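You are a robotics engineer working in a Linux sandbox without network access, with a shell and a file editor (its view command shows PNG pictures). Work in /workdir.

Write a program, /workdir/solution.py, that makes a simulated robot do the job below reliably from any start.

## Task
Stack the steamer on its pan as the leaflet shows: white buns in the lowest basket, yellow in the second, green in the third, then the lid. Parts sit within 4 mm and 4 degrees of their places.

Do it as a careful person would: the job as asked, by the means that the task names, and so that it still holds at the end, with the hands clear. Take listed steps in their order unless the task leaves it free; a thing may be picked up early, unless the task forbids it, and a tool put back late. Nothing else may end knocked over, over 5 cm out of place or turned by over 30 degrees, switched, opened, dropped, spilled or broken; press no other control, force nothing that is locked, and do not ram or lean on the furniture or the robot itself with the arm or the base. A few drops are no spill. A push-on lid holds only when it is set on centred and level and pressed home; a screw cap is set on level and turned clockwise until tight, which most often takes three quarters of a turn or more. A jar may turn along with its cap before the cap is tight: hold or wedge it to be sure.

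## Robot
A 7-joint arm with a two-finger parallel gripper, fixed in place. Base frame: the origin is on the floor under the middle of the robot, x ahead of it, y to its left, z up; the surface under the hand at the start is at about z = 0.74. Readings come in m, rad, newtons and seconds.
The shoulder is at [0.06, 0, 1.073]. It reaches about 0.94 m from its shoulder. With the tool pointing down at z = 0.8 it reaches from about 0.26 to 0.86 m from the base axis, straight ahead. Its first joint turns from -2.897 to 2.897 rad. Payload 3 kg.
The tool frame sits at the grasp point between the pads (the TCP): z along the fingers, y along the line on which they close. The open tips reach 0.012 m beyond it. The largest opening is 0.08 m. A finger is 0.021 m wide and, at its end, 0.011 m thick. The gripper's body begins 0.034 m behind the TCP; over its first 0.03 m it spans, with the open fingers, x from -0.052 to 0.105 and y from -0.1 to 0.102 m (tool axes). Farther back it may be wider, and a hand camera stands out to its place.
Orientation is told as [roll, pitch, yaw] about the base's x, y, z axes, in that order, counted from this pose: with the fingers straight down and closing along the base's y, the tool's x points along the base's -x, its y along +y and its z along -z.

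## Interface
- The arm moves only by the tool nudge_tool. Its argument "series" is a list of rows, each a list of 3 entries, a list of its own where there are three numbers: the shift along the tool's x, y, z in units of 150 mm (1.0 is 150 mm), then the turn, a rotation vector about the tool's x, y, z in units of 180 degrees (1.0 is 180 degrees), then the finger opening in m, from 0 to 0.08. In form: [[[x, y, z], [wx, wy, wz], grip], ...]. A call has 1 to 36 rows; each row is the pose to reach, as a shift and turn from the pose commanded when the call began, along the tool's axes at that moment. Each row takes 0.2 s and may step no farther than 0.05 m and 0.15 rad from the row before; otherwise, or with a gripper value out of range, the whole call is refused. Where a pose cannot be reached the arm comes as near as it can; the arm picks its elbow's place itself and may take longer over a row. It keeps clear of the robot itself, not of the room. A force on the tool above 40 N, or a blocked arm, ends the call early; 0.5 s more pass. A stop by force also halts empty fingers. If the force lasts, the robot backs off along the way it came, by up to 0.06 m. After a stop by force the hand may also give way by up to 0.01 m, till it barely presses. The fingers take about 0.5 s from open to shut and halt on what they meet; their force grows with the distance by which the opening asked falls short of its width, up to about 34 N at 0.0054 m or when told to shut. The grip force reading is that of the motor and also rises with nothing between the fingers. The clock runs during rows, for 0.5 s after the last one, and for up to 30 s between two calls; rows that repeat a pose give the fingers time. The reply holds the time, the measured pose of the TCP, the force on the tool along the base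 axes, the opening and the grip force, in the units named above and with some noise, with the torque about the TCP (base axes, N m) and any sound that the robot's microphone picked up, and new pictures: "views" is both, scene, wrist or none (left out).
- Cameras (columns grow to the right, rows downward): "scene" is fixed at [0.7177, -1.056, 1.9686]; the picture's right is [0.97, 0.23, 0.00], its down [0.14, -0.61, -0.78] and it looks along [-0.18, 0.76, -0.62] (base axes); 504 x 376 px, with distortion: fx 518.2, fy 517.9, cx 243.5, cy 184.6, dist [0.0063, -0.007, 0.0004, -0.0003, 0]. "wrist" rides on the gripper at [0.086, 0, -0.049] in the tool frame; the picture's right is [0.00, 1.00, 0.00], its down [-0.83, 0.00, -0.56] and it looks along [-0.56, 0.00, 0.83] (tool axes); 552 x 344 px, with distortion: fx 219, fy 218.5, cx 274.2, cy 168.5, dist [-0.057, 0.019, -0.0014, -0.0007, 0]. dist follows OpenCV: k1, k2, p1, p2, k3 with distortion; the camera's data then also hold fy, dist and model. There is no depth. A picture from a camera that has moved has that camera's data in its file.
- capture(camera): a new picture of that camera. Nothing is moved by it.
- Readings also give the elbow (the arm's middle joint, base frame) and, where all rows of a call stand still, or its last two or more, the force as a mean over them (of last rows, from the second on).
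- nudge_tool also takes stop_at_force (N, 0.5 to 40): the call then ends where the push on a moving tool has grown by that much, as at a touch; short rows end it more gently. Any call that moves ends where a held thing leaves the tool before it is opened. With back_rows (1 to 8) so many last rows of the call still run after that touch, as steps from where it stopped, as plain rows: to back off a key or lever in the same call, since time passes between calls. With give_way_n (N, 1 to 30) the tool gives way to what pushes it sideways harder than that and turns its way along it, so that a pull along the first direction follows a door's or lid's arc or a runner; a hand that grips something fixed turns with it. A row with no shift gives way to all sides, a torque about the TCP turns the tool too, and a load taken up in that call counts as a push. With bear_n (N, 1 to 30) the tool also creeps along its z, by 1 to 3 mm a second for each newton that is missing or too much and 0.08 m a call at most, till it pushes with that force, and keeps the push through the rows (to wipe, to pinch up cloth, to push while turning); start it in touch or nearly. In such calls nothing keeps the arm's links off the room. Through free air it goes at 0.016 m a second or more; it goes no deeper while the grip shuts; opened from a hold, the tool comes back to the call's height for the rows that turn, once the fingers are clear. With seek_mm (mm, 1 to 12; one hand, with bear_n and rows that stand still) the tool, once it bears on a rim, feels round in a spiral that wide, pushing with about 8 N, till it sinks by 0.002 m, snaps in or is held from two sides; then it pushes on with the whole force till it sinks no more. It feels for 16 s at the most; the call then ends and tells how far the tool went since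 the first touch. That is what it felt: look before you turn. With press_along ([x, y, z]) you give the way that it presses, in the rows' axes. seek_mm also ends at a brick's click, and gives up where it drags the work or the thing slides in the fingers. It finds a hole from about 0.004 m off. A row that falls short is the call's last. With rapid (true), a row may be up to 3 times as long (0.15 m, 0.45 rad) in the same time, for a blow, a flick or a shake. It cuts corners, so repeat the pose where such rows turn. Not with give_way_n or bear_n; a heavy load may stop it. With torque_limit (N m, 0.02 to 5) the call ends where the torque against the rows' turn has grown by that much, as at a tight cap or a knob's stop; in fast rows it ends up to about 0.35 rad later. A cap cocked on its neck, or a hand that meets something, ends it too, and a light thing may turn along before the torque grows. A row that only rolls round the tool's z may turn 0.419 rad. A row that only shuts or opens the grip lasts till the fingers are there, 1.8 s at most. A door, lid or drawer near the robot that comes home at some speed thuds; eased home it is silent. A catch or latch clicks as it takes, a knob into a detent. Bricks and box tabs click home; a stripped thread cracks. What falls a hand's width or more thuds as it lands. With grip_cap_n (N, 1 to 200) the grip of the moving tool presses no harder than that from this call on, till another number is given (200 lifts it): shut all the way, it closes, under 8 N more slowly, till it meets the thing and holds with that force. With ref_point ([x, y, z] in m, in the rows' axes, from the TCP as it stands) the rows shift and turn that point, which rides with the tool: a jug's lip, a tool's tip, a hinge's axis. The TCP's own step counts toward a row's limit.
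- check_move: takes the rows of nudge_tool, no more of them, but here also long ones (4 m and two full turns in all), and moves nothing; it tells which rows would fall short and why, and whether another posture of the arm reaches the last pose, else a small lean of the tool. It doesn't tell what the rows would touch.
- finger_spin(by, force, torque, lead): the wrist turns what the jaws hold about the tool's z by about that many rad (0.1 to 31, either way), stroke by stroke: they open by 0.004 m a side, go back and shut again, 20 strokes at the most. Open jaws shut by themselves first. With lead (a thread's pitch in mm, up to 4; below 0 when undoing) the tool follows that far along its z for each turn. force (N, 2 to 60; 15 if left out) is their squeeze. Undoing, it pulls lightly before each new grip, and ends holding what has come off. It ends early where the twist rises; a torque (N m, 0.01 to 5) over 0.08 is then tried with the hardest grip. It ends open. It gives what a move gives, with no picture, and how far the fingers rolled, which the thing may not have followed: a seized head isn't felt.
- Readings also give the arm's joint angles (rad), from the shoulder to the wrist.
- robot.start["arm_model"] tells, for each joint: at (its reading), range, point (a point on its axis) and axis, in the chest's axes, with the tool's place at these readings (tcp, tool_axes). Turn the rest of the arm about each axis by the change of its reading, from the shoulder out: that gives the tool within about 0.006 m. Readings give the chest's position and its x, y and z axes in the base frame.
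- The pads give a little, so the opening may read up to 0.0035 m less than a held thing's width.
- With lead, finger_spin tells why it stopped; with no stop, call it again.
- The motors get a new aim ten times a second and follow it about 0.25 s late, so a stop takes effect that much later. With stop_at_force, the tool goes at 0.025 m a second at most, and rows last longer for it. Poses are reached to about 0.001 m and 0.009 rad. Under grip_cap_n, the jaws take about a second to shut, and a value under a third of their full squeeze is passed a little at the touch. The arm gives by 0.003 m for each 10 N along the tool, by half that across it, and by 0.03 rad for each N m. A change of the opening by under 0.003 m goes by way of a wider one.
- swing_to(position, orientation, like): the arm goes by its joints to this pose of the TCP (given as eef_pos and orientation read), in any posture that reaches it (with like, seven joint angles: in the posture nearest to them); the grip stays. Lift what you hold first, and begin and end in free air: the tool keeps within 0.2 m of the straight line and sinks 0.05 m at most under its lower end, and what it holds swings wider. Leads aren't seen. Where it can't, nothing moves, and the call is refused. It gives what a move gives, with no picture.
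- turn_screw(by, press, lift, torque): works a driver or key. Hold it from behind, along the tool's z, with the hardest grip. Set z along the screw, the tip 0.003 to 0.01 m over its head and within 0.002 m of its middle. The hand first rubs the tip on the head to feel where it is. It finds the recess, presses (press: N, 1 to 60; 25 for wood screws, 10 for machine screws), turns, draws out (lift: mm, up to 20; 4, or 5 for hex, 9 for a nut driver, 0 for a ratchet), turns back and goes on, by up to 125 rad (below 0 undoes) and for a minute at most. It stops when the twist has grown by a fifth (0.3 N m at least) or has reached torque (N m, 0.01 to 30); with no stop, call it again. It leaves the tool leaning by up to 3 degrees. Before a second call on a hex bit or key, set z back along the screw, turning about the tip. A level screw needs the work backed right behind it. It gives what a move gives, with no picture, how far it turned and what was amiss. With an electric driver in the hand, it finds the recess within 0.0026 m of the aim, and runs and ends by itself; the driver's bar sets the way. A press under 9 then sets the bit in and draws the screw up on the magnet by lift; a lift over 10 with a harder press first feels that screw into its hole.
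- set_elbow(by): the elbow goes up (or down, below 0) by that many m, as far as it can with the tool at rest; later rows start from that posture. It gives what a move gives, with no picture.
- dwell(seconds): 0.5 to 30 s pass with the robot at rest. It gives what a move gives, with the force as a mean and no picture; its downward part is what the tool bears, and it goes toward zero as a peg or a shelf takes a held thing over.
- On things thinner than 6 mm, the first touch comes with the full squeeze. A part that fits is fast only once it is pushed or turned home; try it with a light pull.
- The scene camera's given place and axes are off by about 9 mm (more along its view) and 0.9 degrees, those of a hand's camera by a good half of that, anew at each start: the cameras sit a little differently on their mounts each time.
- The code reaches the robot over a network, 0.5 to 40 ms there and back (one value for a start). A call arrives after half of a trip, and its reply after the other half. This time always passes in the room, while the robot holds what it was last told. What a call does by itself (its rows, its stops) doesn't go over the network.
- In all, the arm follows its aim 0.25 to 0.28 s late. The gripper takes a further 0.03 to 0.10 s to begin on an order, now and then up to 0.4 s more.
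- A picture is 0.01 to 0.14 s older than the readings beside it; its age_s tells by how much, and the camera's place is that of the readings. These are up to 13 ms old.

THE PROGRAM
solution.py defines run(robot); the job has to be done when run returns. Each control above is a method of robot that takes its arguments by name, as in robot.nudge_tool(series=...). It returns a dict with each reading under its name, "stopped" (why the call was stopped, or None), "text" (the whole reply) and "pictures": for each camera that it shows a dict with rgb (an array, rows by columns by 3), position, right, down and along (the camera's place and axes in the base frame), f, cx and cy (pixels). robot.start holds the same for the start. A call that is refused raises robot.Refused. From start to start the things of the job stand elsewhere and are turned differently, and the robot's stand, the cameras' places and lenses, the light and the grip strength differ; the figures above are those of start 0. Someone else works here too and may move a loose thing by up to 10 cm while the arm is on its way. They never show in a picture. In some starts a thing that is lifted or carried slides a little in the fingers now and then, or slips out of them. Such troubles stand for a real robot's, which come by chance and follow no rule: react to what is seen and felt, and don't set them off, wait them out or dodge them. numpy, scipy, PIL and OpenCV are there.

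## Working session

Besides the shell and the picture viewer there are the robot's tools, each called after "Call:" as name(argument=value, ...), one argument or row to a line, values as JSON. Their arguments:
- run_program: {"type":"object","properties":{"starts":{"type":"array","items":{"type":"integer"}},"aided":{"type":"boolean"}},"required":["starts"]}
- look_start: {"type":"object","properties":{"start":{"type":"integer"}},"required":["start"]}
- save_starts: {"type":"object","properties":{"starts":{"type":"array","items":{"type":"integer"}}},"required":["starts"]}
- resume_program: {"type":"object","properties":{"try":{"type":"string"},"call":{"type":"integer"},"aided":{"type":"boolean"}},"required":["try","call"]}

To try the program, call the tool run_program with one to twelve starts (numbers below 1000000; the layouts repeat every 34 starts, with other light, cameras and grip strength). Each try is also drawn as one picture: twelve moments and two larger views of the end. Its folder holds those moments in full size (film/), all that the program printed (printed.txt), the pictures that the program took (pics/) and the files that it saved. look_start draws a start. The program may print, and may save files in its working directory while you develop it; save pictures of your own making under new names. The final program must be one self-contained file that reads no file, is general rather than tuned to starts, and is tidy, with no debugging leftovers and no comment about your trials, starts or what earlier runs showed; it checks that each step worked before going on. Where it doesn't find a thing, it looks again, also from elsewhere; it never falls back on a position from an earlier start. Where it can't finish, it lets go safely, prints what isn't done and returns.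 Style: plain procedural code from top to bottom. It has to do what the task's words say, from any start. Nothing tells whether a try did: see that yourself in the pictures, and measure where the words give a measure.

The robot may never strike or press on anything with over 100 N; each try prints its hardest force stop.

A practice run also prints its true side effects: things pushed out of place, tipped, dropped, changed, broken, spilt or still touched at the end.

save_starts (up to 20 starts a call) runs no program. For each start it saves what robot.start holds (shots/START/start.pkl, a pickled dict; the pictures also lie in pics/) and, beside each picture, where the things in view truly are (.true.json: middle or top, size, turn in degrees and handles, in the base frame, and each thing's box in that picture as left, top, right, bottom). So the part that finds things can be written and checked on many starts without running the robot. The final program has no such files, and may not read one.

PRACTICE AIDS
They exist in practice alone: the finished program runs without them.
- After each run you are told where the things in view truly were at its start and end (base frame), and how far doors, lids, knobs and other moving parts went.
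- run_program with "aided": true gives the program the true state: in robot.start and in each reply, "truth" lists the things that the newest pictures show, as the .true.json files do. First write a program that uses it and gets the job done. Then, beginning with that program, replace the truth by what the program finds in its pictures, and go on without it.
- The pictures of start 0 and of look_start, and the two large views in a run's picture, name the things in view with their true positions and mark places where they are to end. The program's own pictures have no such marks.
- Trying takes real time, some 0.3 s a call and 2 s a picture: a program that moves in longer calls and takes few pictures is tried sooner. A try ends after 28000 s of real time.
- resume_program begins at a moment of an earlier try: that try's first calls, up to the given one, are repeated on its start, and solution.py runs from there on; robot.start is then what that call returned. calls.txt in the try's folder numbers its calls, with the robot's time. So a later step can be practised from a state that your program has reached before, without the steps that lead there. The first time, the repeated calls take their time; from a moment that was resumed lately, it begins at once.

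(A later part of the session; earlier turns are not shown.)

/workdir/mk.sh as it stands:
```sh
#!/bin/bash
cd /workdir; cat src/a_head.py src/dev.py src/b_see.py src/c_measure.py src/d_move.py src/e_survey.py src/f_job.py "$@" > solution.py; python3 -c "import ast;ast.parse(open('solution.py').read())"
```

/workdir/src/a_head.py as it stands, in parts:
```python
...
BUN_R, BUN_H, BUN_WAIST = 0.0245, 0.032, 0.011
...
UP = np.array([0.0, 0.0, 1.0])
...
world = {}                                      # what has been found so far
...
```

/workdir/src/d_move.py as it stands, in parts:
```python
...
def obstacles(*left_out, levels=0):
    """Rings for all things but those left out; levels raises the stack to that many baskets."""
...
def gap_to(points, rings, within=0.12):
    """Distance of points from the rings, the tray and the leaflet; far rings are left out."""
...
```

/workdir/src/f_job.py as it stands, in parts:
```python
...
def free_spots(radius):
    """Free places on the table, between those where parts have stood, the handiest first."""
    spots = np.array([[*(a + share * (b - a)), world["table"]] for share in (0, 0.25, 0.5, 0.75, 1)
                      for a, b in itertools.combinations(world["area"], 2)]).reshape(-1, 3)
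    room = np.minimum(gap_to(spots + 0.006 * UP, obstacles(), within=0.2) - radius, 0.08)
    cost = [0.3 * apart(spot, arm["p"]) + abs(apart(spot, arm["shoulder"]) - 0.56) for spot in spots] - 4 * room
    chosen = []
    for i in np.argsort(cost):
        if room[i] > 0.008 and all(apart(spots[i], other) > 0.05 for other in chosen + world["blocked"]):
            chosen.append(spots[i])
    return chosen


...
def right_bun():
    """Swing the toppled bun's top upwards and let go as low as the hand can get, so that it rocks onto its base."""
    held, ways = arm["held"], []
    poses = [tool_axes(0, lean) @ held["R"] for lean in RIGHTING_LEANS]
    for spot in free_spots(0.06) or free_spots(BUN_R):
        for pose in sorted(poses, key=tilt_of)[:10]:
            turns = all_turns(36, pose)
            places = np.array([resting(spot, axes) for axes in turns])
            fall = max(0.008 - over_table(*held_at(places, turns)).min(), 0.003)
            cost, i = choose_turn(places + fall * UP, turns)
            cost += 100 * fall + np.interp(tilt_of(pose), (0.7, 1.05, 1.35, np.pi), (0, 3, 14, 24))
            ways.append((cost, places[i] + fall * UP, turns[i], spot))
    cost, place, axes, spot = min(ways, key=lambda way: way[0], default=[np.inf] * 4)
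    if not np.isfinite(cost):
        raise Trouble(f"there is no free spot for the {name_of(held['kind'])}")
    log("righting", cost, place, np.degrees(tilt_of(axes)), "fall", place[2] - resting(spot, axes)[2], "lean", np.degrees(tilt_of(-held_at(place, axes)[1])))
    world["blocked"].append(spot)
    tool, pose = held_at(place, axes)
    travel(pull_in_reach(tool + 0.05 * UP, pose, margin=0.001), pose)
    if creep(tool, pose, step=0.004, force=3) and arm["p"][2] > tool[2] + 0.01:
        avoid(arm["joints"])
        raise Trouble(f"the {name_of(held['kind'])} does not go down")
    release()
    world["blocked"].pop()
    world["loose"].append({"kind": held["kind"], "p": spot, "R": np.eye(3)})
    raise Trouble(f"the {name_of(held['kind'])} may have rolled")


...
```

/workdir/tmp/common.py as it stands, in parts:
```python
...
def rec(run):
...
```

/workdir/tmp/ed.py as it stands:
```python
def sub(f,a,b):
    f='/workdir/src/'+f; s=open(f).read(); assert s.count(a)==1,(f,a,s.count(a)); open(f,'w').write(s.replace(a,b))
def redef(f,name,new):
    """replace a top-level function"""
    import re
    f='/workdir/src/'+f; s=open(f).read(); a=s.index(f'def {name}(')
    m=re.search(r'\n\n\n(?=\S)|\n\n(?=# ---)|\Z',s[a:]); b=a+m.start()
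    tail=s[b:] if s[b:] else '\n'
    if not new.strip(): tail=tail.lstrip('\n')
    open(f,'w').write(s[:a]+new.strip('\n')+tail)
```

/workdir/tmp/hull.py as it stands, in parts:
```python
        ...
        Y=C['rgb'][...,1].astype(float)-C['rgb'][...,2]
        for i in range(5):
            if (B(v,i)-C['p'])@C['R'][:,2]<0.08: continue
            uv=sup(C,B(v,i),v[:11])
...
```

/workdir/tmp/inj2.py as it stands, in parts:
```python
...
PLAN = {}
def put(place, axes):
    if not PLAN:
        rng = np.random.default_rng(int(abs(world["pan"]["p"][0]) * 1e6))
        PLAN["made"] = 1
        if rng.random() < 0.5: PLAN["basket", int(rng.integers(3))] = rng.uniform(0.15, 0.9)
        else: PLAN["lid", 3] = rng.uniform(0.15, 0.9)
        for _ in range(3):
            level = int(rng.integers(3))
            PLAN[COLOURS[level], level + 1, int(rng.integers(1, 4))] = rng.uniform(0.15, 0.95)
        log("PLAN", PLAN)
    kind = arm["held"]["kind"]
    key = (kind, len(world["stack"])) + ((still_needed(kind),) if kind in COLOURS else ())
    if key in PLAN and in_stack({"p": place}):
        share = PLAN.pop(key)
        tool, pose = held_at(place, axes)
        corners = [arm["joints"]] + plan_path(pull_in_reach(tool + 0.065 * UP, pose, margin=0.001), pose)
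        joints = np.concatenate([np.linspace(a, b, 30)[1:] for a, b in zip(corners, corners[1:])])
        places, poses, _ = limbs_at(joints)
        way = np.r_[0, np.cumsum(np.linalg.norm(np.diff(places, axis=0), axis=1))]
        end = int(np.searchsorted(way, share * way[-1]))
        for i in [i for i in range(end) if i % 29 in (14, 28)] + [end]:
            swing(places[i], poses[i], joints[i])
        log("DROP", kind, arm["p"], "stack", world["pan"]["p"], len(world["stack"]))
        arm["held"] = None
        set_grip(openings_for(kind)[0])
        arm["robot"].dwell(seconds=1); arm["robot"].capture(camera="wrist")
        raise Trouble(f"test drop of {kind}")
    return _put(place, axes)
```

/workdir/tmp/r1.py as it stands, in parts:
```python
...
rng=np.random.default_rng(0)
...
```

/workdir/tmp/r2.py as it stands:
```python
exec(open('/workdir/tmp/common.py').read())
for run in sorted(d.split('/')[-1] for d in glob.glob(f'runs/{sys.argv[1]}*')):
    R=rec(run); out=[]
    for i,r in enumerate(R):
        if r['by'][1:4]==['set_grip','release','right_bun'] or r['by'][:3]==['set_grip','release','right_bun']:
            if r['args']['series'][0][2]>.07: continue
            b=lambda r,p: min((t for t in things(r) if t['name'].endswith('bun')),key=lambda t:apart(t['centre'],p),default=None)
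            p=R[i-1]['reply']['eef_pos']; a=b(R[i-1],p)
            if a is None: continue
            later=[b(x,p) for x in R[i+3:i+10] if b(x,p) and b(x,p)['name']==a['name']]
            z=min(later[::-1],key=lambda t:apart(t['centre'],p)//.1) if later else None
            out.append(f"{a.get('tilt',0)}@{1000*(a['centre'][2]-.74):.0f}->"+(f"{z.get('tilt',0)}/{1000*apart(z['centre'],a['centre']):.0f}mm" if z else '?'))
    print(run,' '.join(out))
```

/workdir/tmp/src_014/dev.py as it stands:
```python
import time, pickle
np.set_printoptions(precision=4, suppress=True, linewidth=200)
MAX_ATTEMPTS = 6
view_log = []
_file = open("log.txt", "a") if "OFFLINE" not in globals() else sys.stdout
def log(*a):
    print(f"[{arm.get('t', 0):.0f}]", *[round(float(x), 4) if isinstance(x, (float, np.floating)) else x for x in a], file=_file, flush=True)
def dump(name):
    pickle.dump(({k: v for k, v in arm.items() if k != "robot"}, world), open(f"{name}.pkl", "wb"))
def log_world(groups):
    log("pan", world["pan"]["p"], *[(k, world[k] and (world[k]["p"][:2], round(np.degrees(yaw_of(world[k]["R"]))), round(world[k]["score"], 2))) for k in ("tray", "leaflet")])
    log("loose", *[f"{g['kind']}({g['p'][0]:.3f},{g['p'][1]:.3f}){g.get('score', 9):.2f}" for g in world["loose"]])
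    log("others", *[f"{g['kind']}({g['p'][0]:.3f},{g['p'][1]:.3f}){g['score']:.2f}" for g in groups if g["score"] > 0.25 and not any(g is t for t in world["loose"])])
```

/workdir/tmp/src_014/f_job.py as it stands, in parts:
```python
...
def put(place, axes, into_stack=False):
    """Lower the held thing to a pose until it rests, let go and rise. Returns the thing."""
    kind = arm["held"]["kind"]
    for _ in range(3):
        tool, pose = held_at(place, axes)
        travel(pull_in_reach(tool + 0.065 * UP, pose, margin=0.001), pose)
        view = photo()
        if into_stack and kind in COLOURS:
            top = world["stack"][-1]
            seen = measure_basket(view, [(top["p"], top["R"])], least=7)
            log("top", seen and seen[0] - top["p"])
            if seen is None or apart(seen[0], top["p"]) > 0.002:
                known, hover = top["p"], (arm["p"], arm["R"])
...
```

Call:
run_program(
  starts=[152,203,205,197],
  aided=true,
)

```text
start 152: the program ran to its end; ended at 1087 s after 685 calls; force stops 0; side effects: none; picture: runs/046_start152/film.png
truly, at the start (base frame, m): steamer pan middle [0.19, 0.433, 0.775], turned -44.0 degrees; steamer basket middle [0.058, 0.567, 0.766], turned -42.0 degrees; white bun middle [0.336, 0.343, 0.76], turned -45.0 degrees; white bun middle [0.621, 0.412, 0.756], turned -169.0 degrees; white bun middle [0.436, 0.445, 0.76], turned 136.0 degrees; steamer basket middle [-0.103, 0.684, 0.766], turned -54.0 degrees; yellow bun middle [0.415, 0.248, 0.76], turned 175.0 degrees; yellow bun middle [0.265, 0.276, 0.756], turned 62.0 degrees; yellow bun middle [0.545, 0.459, 0.756], turned -55.0 degrees; steamer basket middle [0.191, 0.725, 0.766], turned 39.0 degrees; green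 bun middle [0.563, 0.208, 0.756], turned -51.0 degrees; green bun middle [0.352, 0.19, 0.756], turned 57.0 degrees; green bun middle [0.484, 0.392, 0.76], turned 89.0 degrees; woven lid middle [0.356, 0.592, 0.763], turned -53.0 degrees; bun tray middle [0.435, 0.343, 0.746], turned -45.0 degrees; leaflet middle [0.527, 0.714, 0.873], turned -43.0 degrees
truly, at the end (base frame, m): steamer pan middle [0.19, 0.433, 0.775], turned -44.0 degrees; steamer basket middle [0.19, 0.435, 0.828], turned -44.0 degrees; white bun middle [0.336, 0.343, 0.76], turned -45.0 degrees; white bun middle [0.621, 0.412, 0.756], turned -169.0 degrees; white bun middle [0.436, 0.445, 0.76], turned 136.0 degrees; steamer basket middle [-0.103, 0.684, 0.766], turned -54.0 degrees; yellow bun middle [0.415, 0.248, 0.76], turned 175.0 degrees; yellow bun middle [0.265, 0.276, 0.756], turned 62.0 degrees; yellow bun middle [0.545, 0.459, 0.756], turned -55.0 degrees; steamer basket middle [0.191, 0.725, 0.766], turned 39.0 degrees; green bun middle [0.563, 0.208, 0.756], turned -51.0 degrees; green bun middle [0.433, 0.131, 0.756], turned 57.0 degrees; green bun middle [0.046, 0.553, 0.756], turned 4.0 degrees; woven lid middle [0.356, 0.592, 0.763], turned -53.0 degrees
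truly, parts that move: light switch rocker turns from -7 (shut) to 7 (open) degrees: -7 at the start, -7 to -7 on the way, -7 at the end
Looking again: the green bun is not where it was.
Looking again: the green bun may have rolled.
Looking again: the green bun may have rolled.
Looking again: the green bun may have rolled.
Looking again: the green bun may have rolled.
Looking again: the green bun slipped out.
Looking again: the green bun may have rolled.
Looking again: the green bun may have rolled.
Looking again: the green bun may have rolled.
Looking again: the green bun may have rolled.
Looking again: the green bun may have rolled.
Looking again: the green bun may have rolled.
Looking again: the green bun may have rolled.
Looking again: the green bun may have rolled.
Not done. Not in place: 2 basket(s), 1 lid(s), 3 green bun(s), 3 yellow bun(s), 3 white bun(s).

start 203: the program ran to its end; ended at 446 s after 280 calls; force stops 0; side effects: none; picture: runs/046_start203/film.png
truly, at the start (base frame, m): steamer pan middle [0.342, 0.414, 0.775], turned -48.0 degrees; steamer basket middle [0.178, 0.553, 0.766], turned -53.0 degrees; white bun middle [0.477, 0.343, 0.76], turned -45.0 degrees; white bun middle [0.629, 0.282, 0.76], turned -127.0 degrees; white bun middle [0.672, 0.471, 0.756], turned -46.0 degrees; steamer basket middle [0.084, 0.803, 0.766], turned 134.0 degrees; yellow bun middle [0.527, 0.293, 0.76], turned -28.0 degrees; yellow bun middle [0.389, 0.257, 0.756], turned -49.0 degrees; yellow bun middle [0.622, 0.555, 0.756], turned 39.0 degrees; steamer basket middle [0.33, 0.737, 0.766], turned 29.0 degrees; green bun middle [0.47, 0.204, 0.756], turned -131.0 degrees; green bun middle [0.784, 0.423, 0.756], turned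 -88.0 degrees; green bun middle [0.559, 0.411, 0.76], turned -166.0 degrees; woven lid middle [0.476, 0.576, 0.763], turned -47.0 degrees; bun tray middle [0.576, 0.343, 0.746], turned -45.0 degrees
truly, at the end (base frame, m): steamer pan middle [0.342, 0.414, 0.775], turned -48.0 degrees; steamer basket middle [0.342, 0.414, 0.828], turned -48.0 degrees; white bun middle [0.477, 0.343, 0.76], turned -45.0 degrees; white bun middle [0.629, 0.282, 0.76], turned -127.0 degrees; white bun middle [0.672, 0.471, 0.756], turned -46.0 degrees; steamer basket middle [0.084, 0.803, 0.766], turned 134.0 degrees; yellow bun middle [0.527, 0.293, 0.76], turned -28.0 degrees; yellow bun middle [0.203, 0.524, 0.756], turned 112.0 degrees; yellow bun middle [0.21, 0.615, 0.756], turned 115.0 degrees; steamer basket middle [0.33, 0.737, 0.766], turned 29.0 degrees; green bun middle [0.47, 0.204, 0.756], turned -131.0 degrees; green bun middle [0.784, 0.423, 0.756], turned -88.0 degrees; green bun middle [0.559, 0.411, 0.76], turned -166.0 degrees; woven lid middle [0.476, 0.576, 0.763], turned -47.0 degrees; bun tray middle [0.576, 0.343, 0.746], turned -45.0 degrees
Looking again: the yellow bun may have rolled.
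Looking again: the yellow bun slipped out.
Looking again: the yellow bun slipped out.
Looking again: the yellow bun slipped out.
Looking again: there is no free spot for the yellow bun.
Looking again: there is no free spot for the yellow bun.
Looking again: there is no free spot for the yellow bun.
Looking again: there is no free spot for the yellow bun.
Looking again: there is no free spot for the yellow bun.
Looking again: there is no free spot for the yellow bun.
Looking again: there is no free spot for the yellow bun.
Looking again: there is no free spot for the yellow bun.
Looking again: there is no free spot for the yellow bun.
Looking again: there is no free spot for the yellow bun.
Not done. Not in place: 2 basket(s), 1 lid(s), 3 green bun(s), 3 yellow bun(s), 3 white bun(s).

start 205: the program ran to its end; ended at 1226 s after 779 calls; force stops 0; side effects: none; picture: runs/046_start205/film.png
truly, at the start (base frame, m): steamer pan middle [0.379, -0.245, 0.775], turned -95.0 degrees; steamer basket middle [0.425, -0.037, 0.766], turned -85.0 degrees; white bun middle [0.343, -0.398, 0.756], turned 121.0 degrees; white bun middle [0.582, -0.429, 0.76], turned -156.0 degrees; white bun middle [0.644, -0.632, 0.756], turned -87.0 degrees; steamer basket middle [0.481, 0.218, 0.766], turned -132.0 degrees; yellow bun middle [0.43, -0.465, 0.76], turned -73.0 degrees; yellow bun middle [0.326, -0.618, 0.756], turned -60.0 degrees; yellow bun middle [0.69, -0.529, 0.756], turned 85.0 degrees; steamer basket middle [0.618, -0.027, 0.766], turned 93.0 degrees; green bun middle [0.339, -0.526, 0.756], turned -105.0 degrees; green bun middle [0.45, -0.386, 0.76], turned -96.0 degrees; green bun middle [0.667, -0.372, 0.756], turned -123.0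 degrees; woven lid middle [0.611, -0.243, 0.763], turned -89.0 degrees; bun tray middle [0.5, -0.465, 0.746], turned -90.0 degrees
truly, at the end (base frame, m): steamer pan middle [0.379, -0.245, 0.775], turned -95.0 degrees; steamer basket middle [0.379, -0.244, 0.828], turned -94.0 degrees; white bun middle [0.428, -0.003, 0.756], turned -100.0 degrees; white bun middle [0.582, -0.429, 0.76], turned -156.0 degrees; white bun middle [0.644, -0.632, 0.756], turned -87.0 degrees; steamer basket middle [0.481, 0.218, 0.766], turned -132.0 degrees; yellow bun middle [0.43, -0.465, 0.76], turned -73.0 degrees; yellow bun middle [0.326, -0.618, 0.756], turned -60.0 degrees; yellow bun middle [0.69, -0.529, 0.756], turned 85.0 degrees; steamer basket middle [0.618, -0.027, 0.766], turned 93.0 degrees; green bun middle [0.339, -0.526, 0.756], turned -105.0 degrees; green bun middle [0.45, -0.386, 0.76], turned -96.0 degrees; green bun middle [0.667, -0.372, 0.756], turned -123.0 degrees; woven lid middle [0.611, -0.243, 0.763], turned -89.0 degrees
Looking again: the white bun may have rolled.
Looking again: the white bun may have rolled.
Looking again: the white bun may have rolled.
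Looking again: the white bun may have rolled.
Looking again: the white bun may have rolled.
Looking again: the white bun may have rolled.
Looking again: the white bun may have rolled.
Looking again: the white bun may have rolled.
Looking again: the white bun may have rolled.
Looking again: the white bun may have rolled.
Looking again: the white bun may have rolled.
Looking again: the white bun may have rolled.
Looking again: the white bun may have rolled.
Looking again: the white bun may have rolled.
Not done. Not in place: 2 basket(s), 1 lid(s), 3 green bun(s), 3 yellow bun(s), 3 white bun(s).

start 197: the program crashed; ended at 230 s after 143 calls; force stops 0; side effects: st callaloo0 is still touched; picture: runs/046_start197/film.png
truly, at the start (base frame, m): steamer pan middle [0.23, 0.4, 0.775], turned 0.0 degrees; steamer basket middle [0.022, 0.378, 0.766], turned -3.0 degrees; white bun middle [0.453, 0.297, 0.756], turned 162.0 degrees; white bun middle [0.438, 0.525, 0.76], turned -10.0 degrees; white bun middle [0.627, 0.533, 0.756], turned 19.0 degrees; steamer basket middle [-0.269, 0.48, 0.766], turned 133.0 degrees; yellow bun middle [0.647, 0.416, 0.756], turned 116.0 degrees; yellow bun middle [0.569, 0.692, 0.756], turned 148.0 degrees; yellow bun middle [0.46, 0.674, 0.756], turned -43.0 degrees; steamer basket middle [0.038, 0.584, 0.766], turned 91.0 degrees; green bun middle [0.549, 0.363, 0.756], turned -94.0 degrees; green bun middle [0.369, 0.356, 0.756], turned 54.0 degrees; green bun middle [0.373, 0.671, 0.756], turned 86.0 degrees; woven lid middle [0.232, 0.625, 0.763], turned 6.0 degrees; bun tray middle [0.465, 0.5, 0.746], turned 0.0 degrees
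truly, at the end (base frame, m): 
Looking again: the arm was held up.
Looking again: the green bun may have rolled.
Traceback (most recent call last):
  File "solution.py", line 1810, in run
    next_step()
    ~~~~~~~~~^^
  File "solution.py", line 1755, in next_step
    add_bun(kind)
    ~~~~~~~^^^^^^
  File "solution.py", line 1830, in add_bun
    t = min((t for t in T if t["name"].endswith("bun")), key=lambda t: apart(t["centre"], arm["p"]))
ValueError: min() iterable argument is empty
```

```bash
cd /workdir && python3 tmp/r2.py 046 | cut -c1-600; grep -h "TEST took" runs/046*/log.txt | awk '{printf "%d/%s ", $7,$9}'; echo; grep -h "REFUSED\|SHORT\|stopped" runs/046*/log.txt | grep -v " 2$" | cut -c1-230 | head
```

```text
046_start152 54@28->0/19mm 46@30->0/36mm 46@31->0/25mm 46@30->0/25mm 46@31->0/28mm 46@29->0/31mm 46@30->0/24mm 46@30->0/24mm 46@29->0/38mm 46@30->0/30mm 46@32->0/23mm 46@30->0/21mm
046_start197 80@30->?
046_start203 86@70->?
046_start205 97@69->152/16mm 58@39->0/34mm 86@83->126/28mm 78@29->152/46mm 56@41->0/28mm 86@82->0/52mm 46@74->0/27mm 51@73->0/52mm 86@81->152/33mm 57@40->0/34mm 86@71->152/21mm 69@77->0/29mm 80@83->152/21mm 57@39->0/34mm
0/1 0/0 0/0 0/0 0/0 0/0 0/0 0/0 0/0 0/0 0/0 0/0 0/0 0/0 180/180 0/0 0/0 0/0 152/152 0/0 93/126 152/149 0/0 0/0 0/0 0/0 152/151 0/0 152/151 0/0 152/151 
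[490] #308 stopped stopped in row 7: the held thing left the tool; the commanded pose is now the measured one [0.041  0.5556 0.7811] [-0.3, -0.1, 4.0] None
[36] #29 SHORT [0.0033 0.0003 0.0004] t: 35.7
[157] #93 REFUSED it found no way there; nothing moved [ 2.1558  0.5306  0.      2.3663 -1.3248  1.5587 -0.2451]
[248] #147 stopped the held thing left the tool; the commanded pose is now the measured one [0.2455 0.5605 0.9063] [-0.4, 0.1, 0.6] None
[304] #187 stopped stopped in row 3: the held thing left the tool; the commanded pose is now the measured one [0.6261 0.559  0.7878] [0.0, -0.3, 1.0] None
[366] #230 stopped stopped in row 11: the held thing left the tool; the commanded pose is now the measured on [0.1807 0.6491 0.7889] [0.2, -0.2, 0.3] 3
[435] #272 stopped stopped in row 20: the force on the tool changed by as much as was asked; the commanded po [0.5325 0.2938 0.7623] [0.8, -0.6, -0.1] 3
[526] #330 SHORT [-0.001  -0.0027 -0.0013] t: 526.1
```

```bash
cd /workdir && grep -v "liner" runs/046_start197/log.txt | awk -F'[][]' '$2>100' | sed 's/stopped in row.*commanded pos//; s/basket([^ ]* //g; s/white([^ ]* //g; s/yellow([^ ]* //g' | cut -c1-230 | head -40; python3 - <<'EOF'
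exec(open('/workdir/tmp/common.py').read())
R=rec('046_start197')
print([(r['n'],r['by'][1]) for r in R if r['name']=='capture' and r['n']>90])
EOF
```

```text
[106] #59 closed 0.0116 [-0.0008  0.      0.0002]
[110] #61 way 1 0.005 0.2046 [[-0.016, 0.442, 0.907], [0.002, 0.445, 0.907], [0.188, 0.461, 0.907], [0.188, 0.461, 0.907], [0.188, 0.461, 0.907]]
[114] #66 held basket [ 0.0002 -0.0004  0.0002] [ 0.4762  0.1037 -0.1816]
[122] #70 stopped  [0.1873 0.4612 0.8416] [0.4, 0.1, -0.9] 2
[122] #70 touch [-0.0006  0.0002  0.0001]
[132] #77 placed basket [-0.0011  0.0001 -0.0001] 0.1842
[132] #77 grip green 2.4686 [ 0.0045 -0.0078  0.0197] -60.0 17.1887 0.055
[138] #82 seen green [0.3694 0.3564 0.7406] moved [0.0004 0.0004 0.    ] [(1.0, 0.51)]
[144] #85 closed 0.0466 [-0.0001  0.0005 -0.0002]
[145] #87 gripped [-0.0057 -0.0004  0.0018] 0.4634
[149] #89 TEST took green believed 0.0 true 0
[149] #89 TEST toppling
[149] #89 righting 15.6084 [0.0178 0.4253 0.7917] 71.6197 fall 0.0308 lean 85.9437
[149] #89 way 12 0.002 0.3631 [[0.373, 0.35, 0.972], [0.393, 0.372, 0.972], [0.206, 0.478, 0.972], [0.018, 0.425, 0.851]]
[157] #93 REFUSED it found no way there; nothing moved [ 2.1558  0.5306  0.      2.3663 -1.3248  1.5587 -0.2451]
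[157] #93 TROUBLE the arm was held up
[157] #93 righting 17.0967 [0.0135 0.3814 0.7708] 94.538 fall 0.0054 lean 63.0254
[157] #93 way 1 0.0029 0.2122 [[0.205, 0.479, 0.971], [0.205, 0.479, 0.971], [0.144, 0.373, 0.971], [0.017, 0.38, 0.971], [0.017, 0.38, 0.83]]
[173] #102 TROUBLE the green bun may have rolled
[207] #131 pan [0.2298 0.4001 0.7406] ('tray', (array([0.4648, 0.4976]), 0, 0.96)) ('leaflet', (array([0.2848, 0.7301]), 91, 0.82))
[207] #131 loose lid(0.232,0.623)1.00 green(0.548,0.362)1.00 green(0.372,0.668)1.00 green(-0.010,0.380)0.67 white(0.628,0.533)0.93
[207] #131 others white(0.569,0.152)0.27
[207] #131 grip green 0.5928 [-0.    -0.006  0.018] -90.0 0.0 0.066
[219] #135 seen green [0.5491 0.3629 0.7406] moved [0.0016 0.0007 0.    ] [(1.0, 0.37)]
[225] #138 closed 0.0471 [0.0009 0.0004 0.0006]
[226] #140 gripped [-0.0005 -0.001  -0.    ] 0.8571
[(110, 'look_at'), (113, 'view_from'), (116, 'view_from'), (119, 'view_from'), (122, 'view_from'), (125, 'view_from'), (128, 'view_from'), (131, 'view_from'), (135, 'grip'), (140, 'grip')]
```

View /workdir/runs/046_start197/film.png

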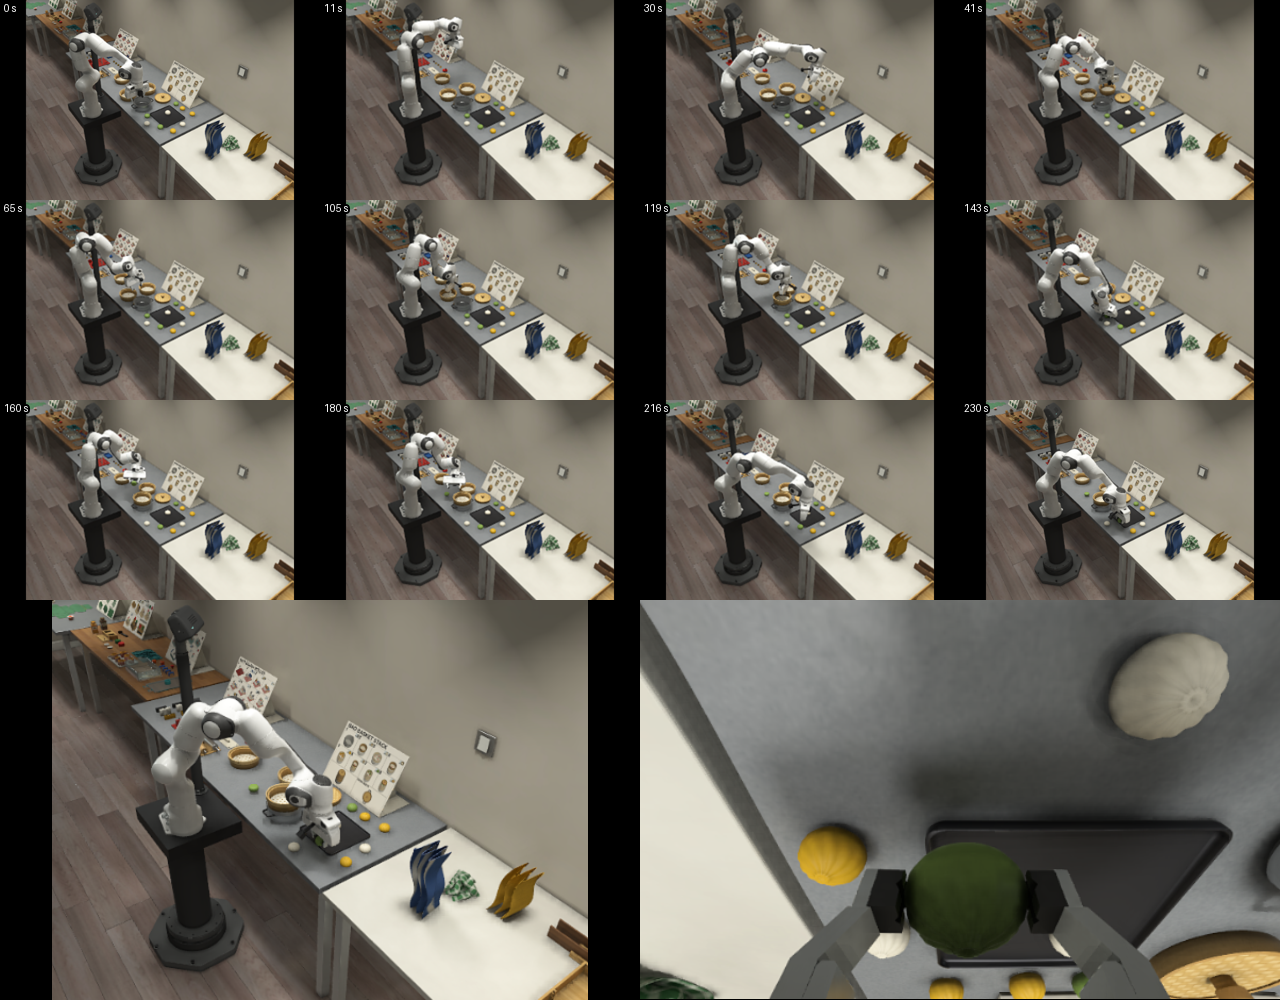

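```bash
cd /workdir && grep -v "liner\| pan \|others\|way \|loose" runs/046_start203/log.txt | awk -F'[][]' '$2>130' | sed 's/stopped in row.*commanded pos//' | cut -c1-150 | head -60
```

```text
[131] #71 stopped  [0.3858 0.473  0.842 ] [-0.1, 0.2, 0.1] 2
[131] #71 touch [ 0.0002 -0.0005  0.0015]
[141] #78 placed basket [0.0003 0.0001 0.0002] 0.1264
[141] #78 grip yellow 0.7501 [ 0.0009 -0.0052  0.0186] -80.0 5.7296 0.066
[147] #83 seen yellow [0.3887 0.2571 0.74  ] moved [-0.0014 -0.0006  0.    ] [(1.0, 0.24)]
[153] #86 closed 0.0472 [-0.0003 -0.0001 -0.0001]
[154] #88 gripped [-0.0004  0.0002 -0.    ] 0.7442
[158] #90 TEST took yellow believed 0.0 true 0
[158] #90 TEST toppling
[158] #90 righting 12.9203 [0.2429 0.5616 0.8049] 65.8901 fall 0.0461 lean 91.6732
[176] #99 TROUBLE the yellow bun may have rolled
[208] #127 grip yellow 0.5224 [0.001  0.0059 0.018 ] -100.0 0.0 0.066
[219] #131 seen yellow [0.2273 0.5686 0.771 ] moved [-0.0016 -0.0008  0.031 ] [(0.26, 0.09, 1.0, 180, 0)]
[219] #131 grip yellow 4.8317 [-0.      0.0037  0.005 ] 90.0 148.4873 0.066
[229] #135 seen yellow [0.2274 0.5672 0.771 ] moved [ 0.0001 -0.0014  0.    ] [(0.94, 0.0)]
[235] #138 closed 0.0472 [-0.0006  0.0008  0.    ]
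[236] #140 gripped [-0.0054 -0.0012  0.0033] 0.625
[240] #142 TEST took yellow believed 180.0 true 180
[240] #142 righting 9.7687 [0.2436 0.5613 0.8091] 56.8316 fall 0.0526 lean 91.6732
[248] #147 stopped the held thing left the tool; the commanded pose is now the measured one [0.2455 0.5605 0.9063] [-0.4, 0.1, 0.6] None
[248] #147 TROUBLE the yellow bun slipped out
[281] #175 grip yellow 0.5219 [0.0039 0.0046 0.018 ] -130.0 0.0 0.066
[292] #178 seen yellow [0.6225 0.5548 0.74  ] moved [0.0008 0.0008 0.    ] [(1.0, 0.43)]
[300] #181 closed 0.0466 [ 0.0002 -0.0002  0.0005]
[301] #183 gripped [ 0.0006 -0.0004 -0.    ] 0.8718
[304] #187 stopped e is now the measured one [0.6261 0.559  0.7878] [0.0, -0.3, 1.0] None
[304] #187 TROUBLE the yellow bun slipped out
[336] #214 grip yellow 0.5201 [-0.0039 -0.0046  0.018 ] -130.0 0.0 0.066
[346] #217 seen yellow [0.6256 0.5595 0.74  ] moved [0.0013 0.001  0.    ] [(1.0, 0.27)]
[354] #220 closed 0.0461 [ 0.      0.0009 -0.0002]
[355] #222 gripped [ 0.0001  0.0004 -0.    ] 0.875
[358] #224 TEST took yellow believed 0.0 true 0
[358] #224 TEST toppling
[358] #224 righting 18.9897 [0.1751 0.6567 0.7714] 117.4563 fall 0.003 lean 40.107
[366] #230 stopped e is now the measured on [0.1807 0.6491 0.7889] [0.2, -0.2, 0.3] 3
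[366] #230 TROUBLE the yellow bun slipped out
[399] #258 grip yellow 1.5004 [0.0059 0.001  0.018 ] -170.0 0.0 0.066
[414] #262 seen yellow [0.5266 0.2934 0.744 ] moved [-0.002  -0.0007  0.    ] [(1.0, 0.41)]
[420] #265 closed 0.0465 [-0.     -0.0003  0.0004]
[421] #267 gripped [-0.0015 -0.0003  0.    ] 0.6486
[425] #269 TEST took yellow believed 0.0 true 0
[425] #269 TEST toppling
[425] #269 TROUBLE there is no free spot for the yellow bun
[425] #269 TROUBLE there is no free spot for the yellow bun
[425] #269 TROUBLE there is no free spot for the yellow bun
[425] #269 TROUBLE there is no free spot for the yellow bun
[425] #269 TROUBLE there is no free spot for the yellow bun
[425] #269 TROUBLE there is no free spot for the yellow bun
[425] #269 TROUBLE there is no free spot for the yellow bun
[425] #269 TROUBLE there is no free spot for the yellow bun
[425] #269 TROUBLE there is no free spot for the yellow bun
[425] #269 TROUBLE there is no free spot for the yellow bun
[435] #272 stopped stopped in row 20: the force on the tool changed by as much as was asked; the commanded po [0.5325 0.2938 0.7623] [0.8, -0.6, -0.1]
```

```bash
cd /workdir && python3 - <<'EOF'
import sys; sys.path.insert(0,'tmp')
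from ed import *
sub('f_job.py','''    for spot in free_spots(0.06) or free_spots(BUN_R):
        for pose in sorted(poses, key=tilt_of)[:10]:
''','''    for spot in free_spots(BUN_R):
        cramped = 60 * max(0.085 - gap_to(spot + 0.006 * UP[None], obstacles())[0], 0)
        for pose in poses:
''')
sub('f_job.py','''cost += 100 * fall + np''','''cost += cramped + 100 * fall + np''')
sub('f_job.py','''chosen + world["blocked"])''','''chosen + world["blocked"][-4:])''')
s=open('tmp/inj2.py').read()
s=s.replace('''        if rng.random() < 0.5: PLAN["basket", int(rng.integers(3))] = rng.uniform(0.15, 0.9)
        else: PLAN["lid", 3] = rng.uniform(0.15, 0.9)
''','').replace('range(3):\n            level','range(5):\n            level').replace('rng.uniform(0.15, 0.95)','rng.uniform(0.3, 0.98)')
open('tmp/inj3.py','w').write(s)
EOF
./mk.sh tmp/inj3.py; python3 tmp/r1.py 2>&1 | cut -c1-100 | head -12; python3 tmp/r1.py 2>&1 | awk '{print $NF}' | sort -n | tail -2
```

```text
197 3 152 grip 8.4 lean 14 | cost 18.0 tilt 103 fall 0.003 lean 34 [-0.26  0.48] (5, array([ 2.1,  0
197 2 180 grip 4.4 lean -32 | cost 8.9 tilt 57 fall 0.053 lean 92 [0.02 0.43] (5, array([ 2. ,  0.9,
197 1 93 grip 1.4 lean 49 | cost 1.1 tilt 39 fall 0.003 lean 6 [-0.09  0.43] (5, array([ 1.9,  0.3, 
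199 1 152 grip 2.6 lean -20 | cost 8.6 tilt 46 fall 0.039 lean 86 [0.18 0.54] (5, array([ 1.7,  0.7,
199 2 180 grip 4.3 lean -32 | cost 10.0 tilt 63 fall 0.037 lean 86 [0.28 0.67] (5, array([ 1.5,  1. 
199 2 93 grip 2.5 lean -9 | cost 0.8 tilt 39 fall 0.003 lean 46 [0.11 0.53] (5, array([1.5, 0.8, 0. 
201 2 152 grip 12.8 lean 26 | cost 19.8 tilt 121 fall 0.006 lean 57 [0.55 0.37] (5, array([ 0.9,  0.
201 3 180 grip 4.4 lean -32 | cost 8.7 tilt 57 fall 0.053 lean 92 [0.55 0.37] (5, array([ 1. ,  0.9,
201 2 93 grip 1.1 lean 49 | cost 0.8 tilt 33 fall 0.003 lean 11 [0.55 0.36] (1, array([ 0.6,  0.5,  
203 3 152 grip 1.9 lean -26 | cost 4.9 tilt 40 fall 0.040 lean 86 [0.28 0.69] (5, array([ 1.5,  1.2,
203 3 180 grip 4.3 lean -32 | cost 8.9 tilt 57 fall 0.053 lean 92 [0.25 0.65] (5, array([ 1.6,  1.2,
203 1 93 grip 2.6 lean -9 | cost 0.8 tilt 39 fall 0.003 lean 46 [0.18 0.56] (5, array([1.3, 0.9, 0. 
Still running in the background as job /tmp/bash_jobs.1000/370ac990c8de (pid 3011).
```

Call:
run_program(
  starts=[206,207,208,209,210,211,212,213],
  aided=true,
)

```text
start 206: the program ran to its end; ended at 1321 s after 792 calls; force stops 0; side effects: none; picture: runs/047_start206/film.png
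truly, at the start (base frame, m): steamer pan middle [0.293, 0.384, 0.775], turned -1.0 degrees; steamer basket middle [0.081, 0.374, 0.766], turned -11.0 degrees; white bun middle [0.429, 0.329, 0.756], turned 117.0 degrees; white bun middle [0.53, 0.331, 0.756], turned 174.0 degrees; white bun middle [0.585, 0.57, 0.76], turned 100.0 degrees; steamer basket middle [-0.213, 0.43, 0.766], turned -86.0 degrees; yellow bun middle [0.6, 0.418, 0.76], turned 50.0 degrees; yellow bun middle [0.685, 0.537, 0.756], turned -59.0 degrees; yellow bun middle [0.489, 0.573, 0.76], turned 148.0 degrees; steamer basket middle [0.082, 0.585, 0.766], turned 83.0 degrees; green bun middle [0.625, 0.318, 0.756], turned 178.0 degrees; green bun middle [0.504, 0.432, 0.76], turned -92.0 degrees; green bun middle [0.451, 0.668, 0.756], turned 51.0 degrees; woven lid middle [0.301, 0.601, 0.763], turned -8.0 degrees
truly, at the end (base frame, m): steamer pan middle [0.293, 0.384, 0.775], turned -1.0 degrees; steamer basket middle [0.292, 0.384, 0.828], turned -1.0 degrees; steamer basket middle [0.292, 0.384, 0.916], turned 179.0 degrees; steamer basket middle [0.293, 0.384, 0.872], turned -2.0 degrees; woven lid middle [0.292, 0.384, 0.957], turned -1.0 degrees
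Looking again: the basket is not where it was.
Looking again: test drop of white.
Looking again: test drop of white.
Looking again: test drop of yellow.
Looking again: test drop of yellow.
Looking again: test drop of green.
Looking again: the green bun may have rolled.
The steamer is stacked.

start 207: the program ran to its end; ended at 1459 s after 831 calls; force stops 0; side effects: none; picture: runs/047_start207/film.png
truly, at the start (base frame, m): steamer pan middle [0.41, 0.297, 0.775], turned -45.0 degrees; steamer basket middle [0.233, 0.402, 0.766], turned -124.0 degrees; white bun middle [0.513, 0.067, 0.756], turned 82.0 degrees; white bun middle [0.815, 0.135, 0.756], turned 51.0 degrees; white bun middle [0.856, 0.251, 0.756], turned 141.0 degrees; steamer basket middle [0.189, 0.684, 0.766], turned 146.0 degrees; yellow bun middle [0.639, -0.012, 0.756], turned -33.0 degrees; yellow bun middle [0.718, 0.199, 0.76], turned -72.0 degrees; yellow bun middle [0.711, 0.372, 0.756], turned -31.0 degrees; steamer basket middle [0.389, 0.551, 0.766], turned 51.0 degrees; green bun middle [0.457, 0.14, 0.756], turned -5.0 degrees; green bun middle [0.619, 0.194, 0.76], turned -143.0 degrees; green bun middle [0.676, 0.288, 0.76], turned -159.0 degrees; woven lid middle [0.569, 0.433, 0.763], turned -35.0 degrees
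truly, at the end (base frame, m): steamer pan middle [0.41, 0.297, 0.775], turned -45.0 degrees; steamer basket middle [0.41, 0.298, 0.828], turned 135.0 degrees; steamer basket middle [0.41, 0.297, 0.916], turned 135.0 degrees; steamer basket middle [0.41, 0.297, 0.872], turned -45.0 degrees; woven lid middle [0.41, 0.297, 0.957], turned -45.0 degrees
Looking again: test drop of white.
Looking again: the white bun may have rolled.
Looking again: the white bun may have rolled.
Looking again: test drop of white.
Looking again: test drop of yellow.
Looking again: test drop of green.
Looking again: the green bun may have rolled.
The steamer is stacked.

start 208: the program ran to its end; ended at 1307 s after 783 calls; force stops 0; side effects: none; picture: runs/047_start208/film.png
truly, at the start (base frame, m): steamer pan middle [0.29, 0.383, 0.775], turned -2.0 degrees; steamer basket middle [0.06, 0.396, 0.766], turned 10.0 degrees; white bun middle [0.44, 0.41, 0.76], turned 0.0 degrees; white bun middle [0.51, 0.48, 0.76], turned 50.0 degrees; white bun middle [0.585, 0.563, 0.76], turned 151.0 degrees; steamer basket middle [-0.171, 0.54, 0.766], turned -131.0 degrees; yellow bun middle [0.566, 0.396, 0.76], turned 59.0 degrees; yellow bun middle [0.648, 0.479, 0.756], turned 120.0 degrees; yellow bun middle [0.545, 0.665, 0.756], turned 76.0 degrees; steamer basket middle [0.064, 0.608, 0.766], turned 177.0 degrees; green bun middle [0.466, 0.308, 0.756], turned -54.0 degrees; green bun middle [0.625, 0.679, 0.756], turned -110.0 degrees; green bun middle [0.492, 0.554, 0.76], turned 1.0 degrees; woven lid middle [0.269, 0.604, 0.763], turned -7.0 degrees
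truly, at the end (base frame, m): steamer pan middle [0.29, 0.383, 0.775], turned -2.0 degrees; steamer basket middle [0.29, 0.383, 0.828], turned -2.0 degrees; steamer basket middle [0.289, 0.383, 0.916], turned 179.0 degrees; steamer basket middle [0.29, 0.383, 0.872], turned 178.0 degrees; woven lid middle [0.29, 0.383, 0.957], turned -2.0 degrees
truly, parts that move: light switch rocker turns from -7 (shut) to 7 (open) degrees: -7 at the start, -7 to -7 on the way, -7 at the end
Looking again: the fingers met something on the way to the white bun.
Looking again: test drop of white.
Looking again: the white bun may have rolled.
Looking again: test drop of yellow.
Looking again: test drop of green.
Looking again: the green bun may have rolled.
The steamer is stacked.

start 209: the program ran to its end; ended at 1677 s after 1001 calls; force stops 0; side effects: none; picture: runs/047_start209/film.png
truly, at the start (base frame, m): steamer pan middle [0.445, 0.191, 0.775], turned -45.0 degrees; steamer basket middle [0.277, 0.31, 0.766], turned -31.0 degrees; white bun middle [0.518, 0.004, 0.756], turned -72.0 degrees; white bun middle [0.748, 0.279, 0.756], turned 105.0 degrees; white bun middle [0.781, 0.095, 0.76], turned 55.0 degrees; steamer basket middle [0.263, 0.594, 0.766], turned 145.0 degrees; yellow bun middle [0.597, -0.095, 0.756], turned 39.0 degrees; yellow bun middle [0.795, 0.209, 0.756], turned 43.0 degrees; yellow bun middle [0.725, 0.158, 0.76], turned -43.0 degrees; steamer basket middle [0.436, 0.466, 0.766], turned 48.0 degrees; green bun middle [0.648, 0.032, 0.76], turned -47.0 degrees; green bun middle [0.593, 0.083, 0.76], turned -112.0 degrees; green bun middle [0.814, -0.03, 0.756], turned 177.0 degrees; woven lid middle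 [0.606, 0.344, 0.763], turned -47.0 degrees; bun tray middle [0.682, 0.095, 0.746], turned -45.0 degrees
truly, at the end (base frame, m): steamer pan middle [0.445, 0.191, 0.775], turned -45.0 degrees; steamer basket middle [0.446, 0.19, 0.828], turned -45.0 degrees; steamer basket middle [0.445, 0.192, 0.916], turned 135.0 degrees; steamer basket middle [0.445, 0.19, 0.872], turned -45.0 degrees; woven lid middle [0.444, 0.191, 0.957], turned -46.0 degrees
Looking again: test drop of white.
Looking again: the white bun may have rolled.
Looking again: test drop of white.
Looking again: test drop of yellow.
Looking again: test drop of green.
Looking again: there is no clear way.
Looking again: there is no clear way.
Looking again: the green bun may have rolled.
Looking again: test drop of green.
Looking again: the green bun may have rolled.
Looking again: the lid slipped out.
The steamer is stacked.

start 210: the program ran to its end; ended at 1673 s after 976 calls; force stops 0; side effects: none; picture: runs/047_start210/film.png
truly, at the start (base frame, m): steamer pan middle [0.438, 0.164, 0.775], turned -51.0 degrees; steamer basket middle [0.28, 0.313, 0.766], turned -44.0 degrees; white bun middle [0.583, 0.095, 0.76], turned -45.0 degrees; white bun middle [0.722, -0.094, 0.756], turned 20.0 degrees; white bun middle [0.781, 0.095, 0.76], turned 55.0 degrees; steamer basket middle [0.225, 0.589, 0.766], turned -57.0 degrees; yellow bun middle [0.653, 0.049, 0.76], turned 53.0 degrees; yellow bun middle [0.905, 0.079, 0.756], turned 101.0 degrees; yellow bun middle [0.706, 0.152, 0.76], turned 65.0 degrees; steamer basket middle [0.422, 0.484, 0.766], turned 52.0 degrees; green bun middle [0.547, -0.011, 0.756], turned 168.0 degrees; green bun middle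 [0.846, 0.176, 0.756], turned -8.0 degrees; green bun middle [0.78, 0.26, 0.756], turned -35.0 degrees; woven lid middle [0.583, 0.33, 0.763], turned -46.0 degrees
truly, at the end (base frame, m): steamer pan middle [0.438, 0.164, 0.775], turned -51.0 degrees; steamer basket middle [0.439, 0.163, 0.828], turned -51.0 degrees; steamer basket middle [0.438, 0.163, 0.916], turned -51.0 degrees; steamer basket middle [0.439, 0.163, 0.872], turned -51.0 degrees; woven lid middle [0.438, 0.163, 0.957], turned -51.0 degrees
Looking again: the basket slipped out.
Looking again: test drop of white.
Looking again: test drop of white.
Looking again: the white bun may have rolled.
Looking again: the yellow bun is not where it was.
Looking again: test drop of yellow.
Looking again: the yellow bun may have rolled.
Looking again: test drop of yellow.
Looking again: the yellow bun may have rolled.
Looking again: test drop of green.
The steamer is stacked.

start 211: the program ran to its end; ended at 1318 s after 778 calls; force stops 0; side effects: none; picture: runs/047_start211/film.png
truly, at the start (base frame, m): steamer pan middle [0.21, 0.443, 0.775], turned -46.0 degrees; steamer basket middle [0.014, 0.572, 0.766], turned -141.0 degrees; white bun middle [0.303, 0.248, 0.756], turned -76.0 degrees; white bun middle [0.59, 0.249, 0.756], turned -131.0 degrees; white bun middle [0.448, 0.406, 0.76], turned -12.0 degrees; steamer basket middle [-0.12, 0.754, 0.766], turned 129.0 degrees; yellow bun middle [0.385, 0.293, 0.76], turned -28.0 degrees; yellow bun middle [0.439, 0.104, 0.756], turned -30.0 degrees; yellow bun middle [0.543, 0.431, 0.756], turned -42.0 degrees; steamer basket middle [0.178, 0.734, 0.766], turned 54.0 degrees; green bun middle [0.375, 0.158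, 0.756], turned 49.0 degrees; green bun middle [0.489, 0.525, 0.756], turned 27.0 degrees; green bun middle [0.665, 0.468, 0.756], turned 163.0 degrees; woven lid middle [0.361, 0.596, 0.763], turned -40.0 degrees; bun tray middle [0.435, 0.343, 0.746], turned -45.0 degrees
truly, at the end (base frame, m): steamer pan middle [0.21, 0.443, 0.775], turned -46.0 degrees; steamer basket middle [0.211, 0.444, 0.828], turned 134.0 degrees; steamer basket middle [0.212, 0.444, 0.916], turned 133.0 degrees; steamer basket middle [0.211, 0.443, 0.872], turned 133.0 degrees; woven lid middle [0.211, 0.444, 0.957], turned -46.0 degrees
truly, parts that move: light switch rocker turns from -7 (shut) to 7 (open) degrees: -7 at the start, -7 to -7 on the way, -7 at the end
Looking again: test drop of yellow.
Looking again: the yellow bun may have rolled.
Looking again: test drop of yellow.
Looking again: test drop of green.
Looking again: the green bun may have rolled.
Looking again: test drop of green.
The steamer is stacked.

start 212: the program ran to its end; ended at 2343 s after 1379 calls; force stops 0; side effects: none; picture: runs/047_start212/film.png
truly, at the start (base frame, m): steamer pan middle [0.23, 0.4, 0.775], turned 0.0 degrees; steamer basket middle [0.038, 0.384, 0.766], turned 4.0 degrees; white bun middle [0.362, 0.347, 0.756], turned -115.0 degrees; white bun middle [0.38, 0.464, 0.76], turned -93.0 degrees; white bun middle [0.535, 0.57, 0.76], turned 100.0 degrees; steamer basket middle [-0.192, 0.492, 0.766], turned -50.0 degrees; yellow bun middle [0.47, 0.418, 0.76], turned -78.0 degrees; yellow bun middle [0.553, 0.65, 0.756], turned 129.0 degrees; yellow bun middle [0.462, 0.538, 0.76], turned -66.0 degrees; steamer basket middle [0.038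, 0.595, 0.766], turned 83.0 degrees; green bun middle [0.584, 0.322, 0.756], turned 129.0 degrees; green bun middle [0.639, 0.507, 0.756], turned 39.0 degrees; green bun middle [0.425, 0.66, 0.756], turned 180.0 degrees; woven lid middle [0.228, 0.61, 0.763], turned 0.0 degrees; bun tray middle [0.465, 0.5, 0.746], turned 0.0 degrees
truly, at the end (base frame, m): steamer pan middle [0.222, 0.398, 0.775], turned -1.0 degrees; steamer basket middle [0.222, 0.398, 0.828], turned -1.0 degrees; steamer basket middle [0.223, 0.4, 0.916], turned 179.0 degrees; steamer basket middle [0.223, 0.399, 0.872], turned -1.0 degrees; woven lid middle [0.223, 0.399, 0.957], turned -1.0 degrees
Looking again: the fingers missed the white bun.
Looking again: test drop of white.
Looking again: the white bun may have rolled.
Looking again: the white bun may have rolled.
Looking again: the white bun may have rolled.
Looking again: test drop of white.
Looking again: test drop of yellow.
Looking again: the fingers have no room round the yellow bun.
Looking again: the fingers have no room round the yellow bun.
Looking again: the fingers have no room round the yellow bun.
Looking again: the fingers have no room round the yellow bun.
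Looking again: the fingers have no room round the yellow bun.
Looking again: the fingers have no room round the yellow bun.
Looking again: the fingers have no room round the yellow bun.
Looking again: the yellow bun may have rolled.
Looking again: the yellow bun may have rolled.
Looking again: the yellow bun may have rolled.
Looking again: the yellow bun may have rolled.
Looking again: test drop of yellow.
The steamer is stacked.

start 213: the program ran to its end; ended at 1021 s after 642 calls; force stops 0; side effects: none; picture: runs/047_start213/film.png
truly, at the start (base frame, m): steamer pan middle [0.29, 0.399, 0.775], turned -5.0 degrees; steamer basket middle [0.077, 0.36, 0.766], turned 8.0 degrees; white bun middle [0.445, 0.43, 0.76], turned 0.0 degrees; white bun middle [0.674, 0.422, 0.756], turned -168.0 degrees; white bun middle [0.585, 0.57, 0.76], turned 100.0 degrees; steamer basket middle [-0.168, 0.533, 0.766], turned 59.0 degrees; yellow bun middle [0.516, 0.326, 0.756], turned -28.0 degrees; yellow bun middle [0.473, 0.665, 0.756], turned -165.0 degrees; yellow bun middle [0.445, 0.57, 0.76], turned 117.0 degrees; steamer basket middle [0.084, 0.568, 0.766], turned 78.0 degrees; green bun middle [0.609, 0.324, 0.756], turned 146.0 degrees; green bun middle [0.53, 0.445, 0.76], turned 3.0 degrees; green bun middle [0.566, 0.707, 0.756], turned -164.0 degrees; woven lid middle [0.282, 0.617, 0.763], turned 0.0 degrees
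truly, at the end (base frame, m): steamer pan middle [0.29, 0.399, 0.775], turned -5.0 degrees; steamer basket middle [0.289, 0.398, 0.828], turned -5.0 degrees; steamer basket middle [0.29, 0.399, 0.916], turned -5.0 degrees; steamer basket middle [0.29, 0.399, 0.872], turned -6.0 degrees; woven lid middle [0.29, 0.399, 0.957], turned -6.0 degrees
Looking again: test drop of white.
Looking again: test drop of white.
Looking again: the yellow bun slipped out.
Looking again: test drop of green.
The steamer is stacked.
```

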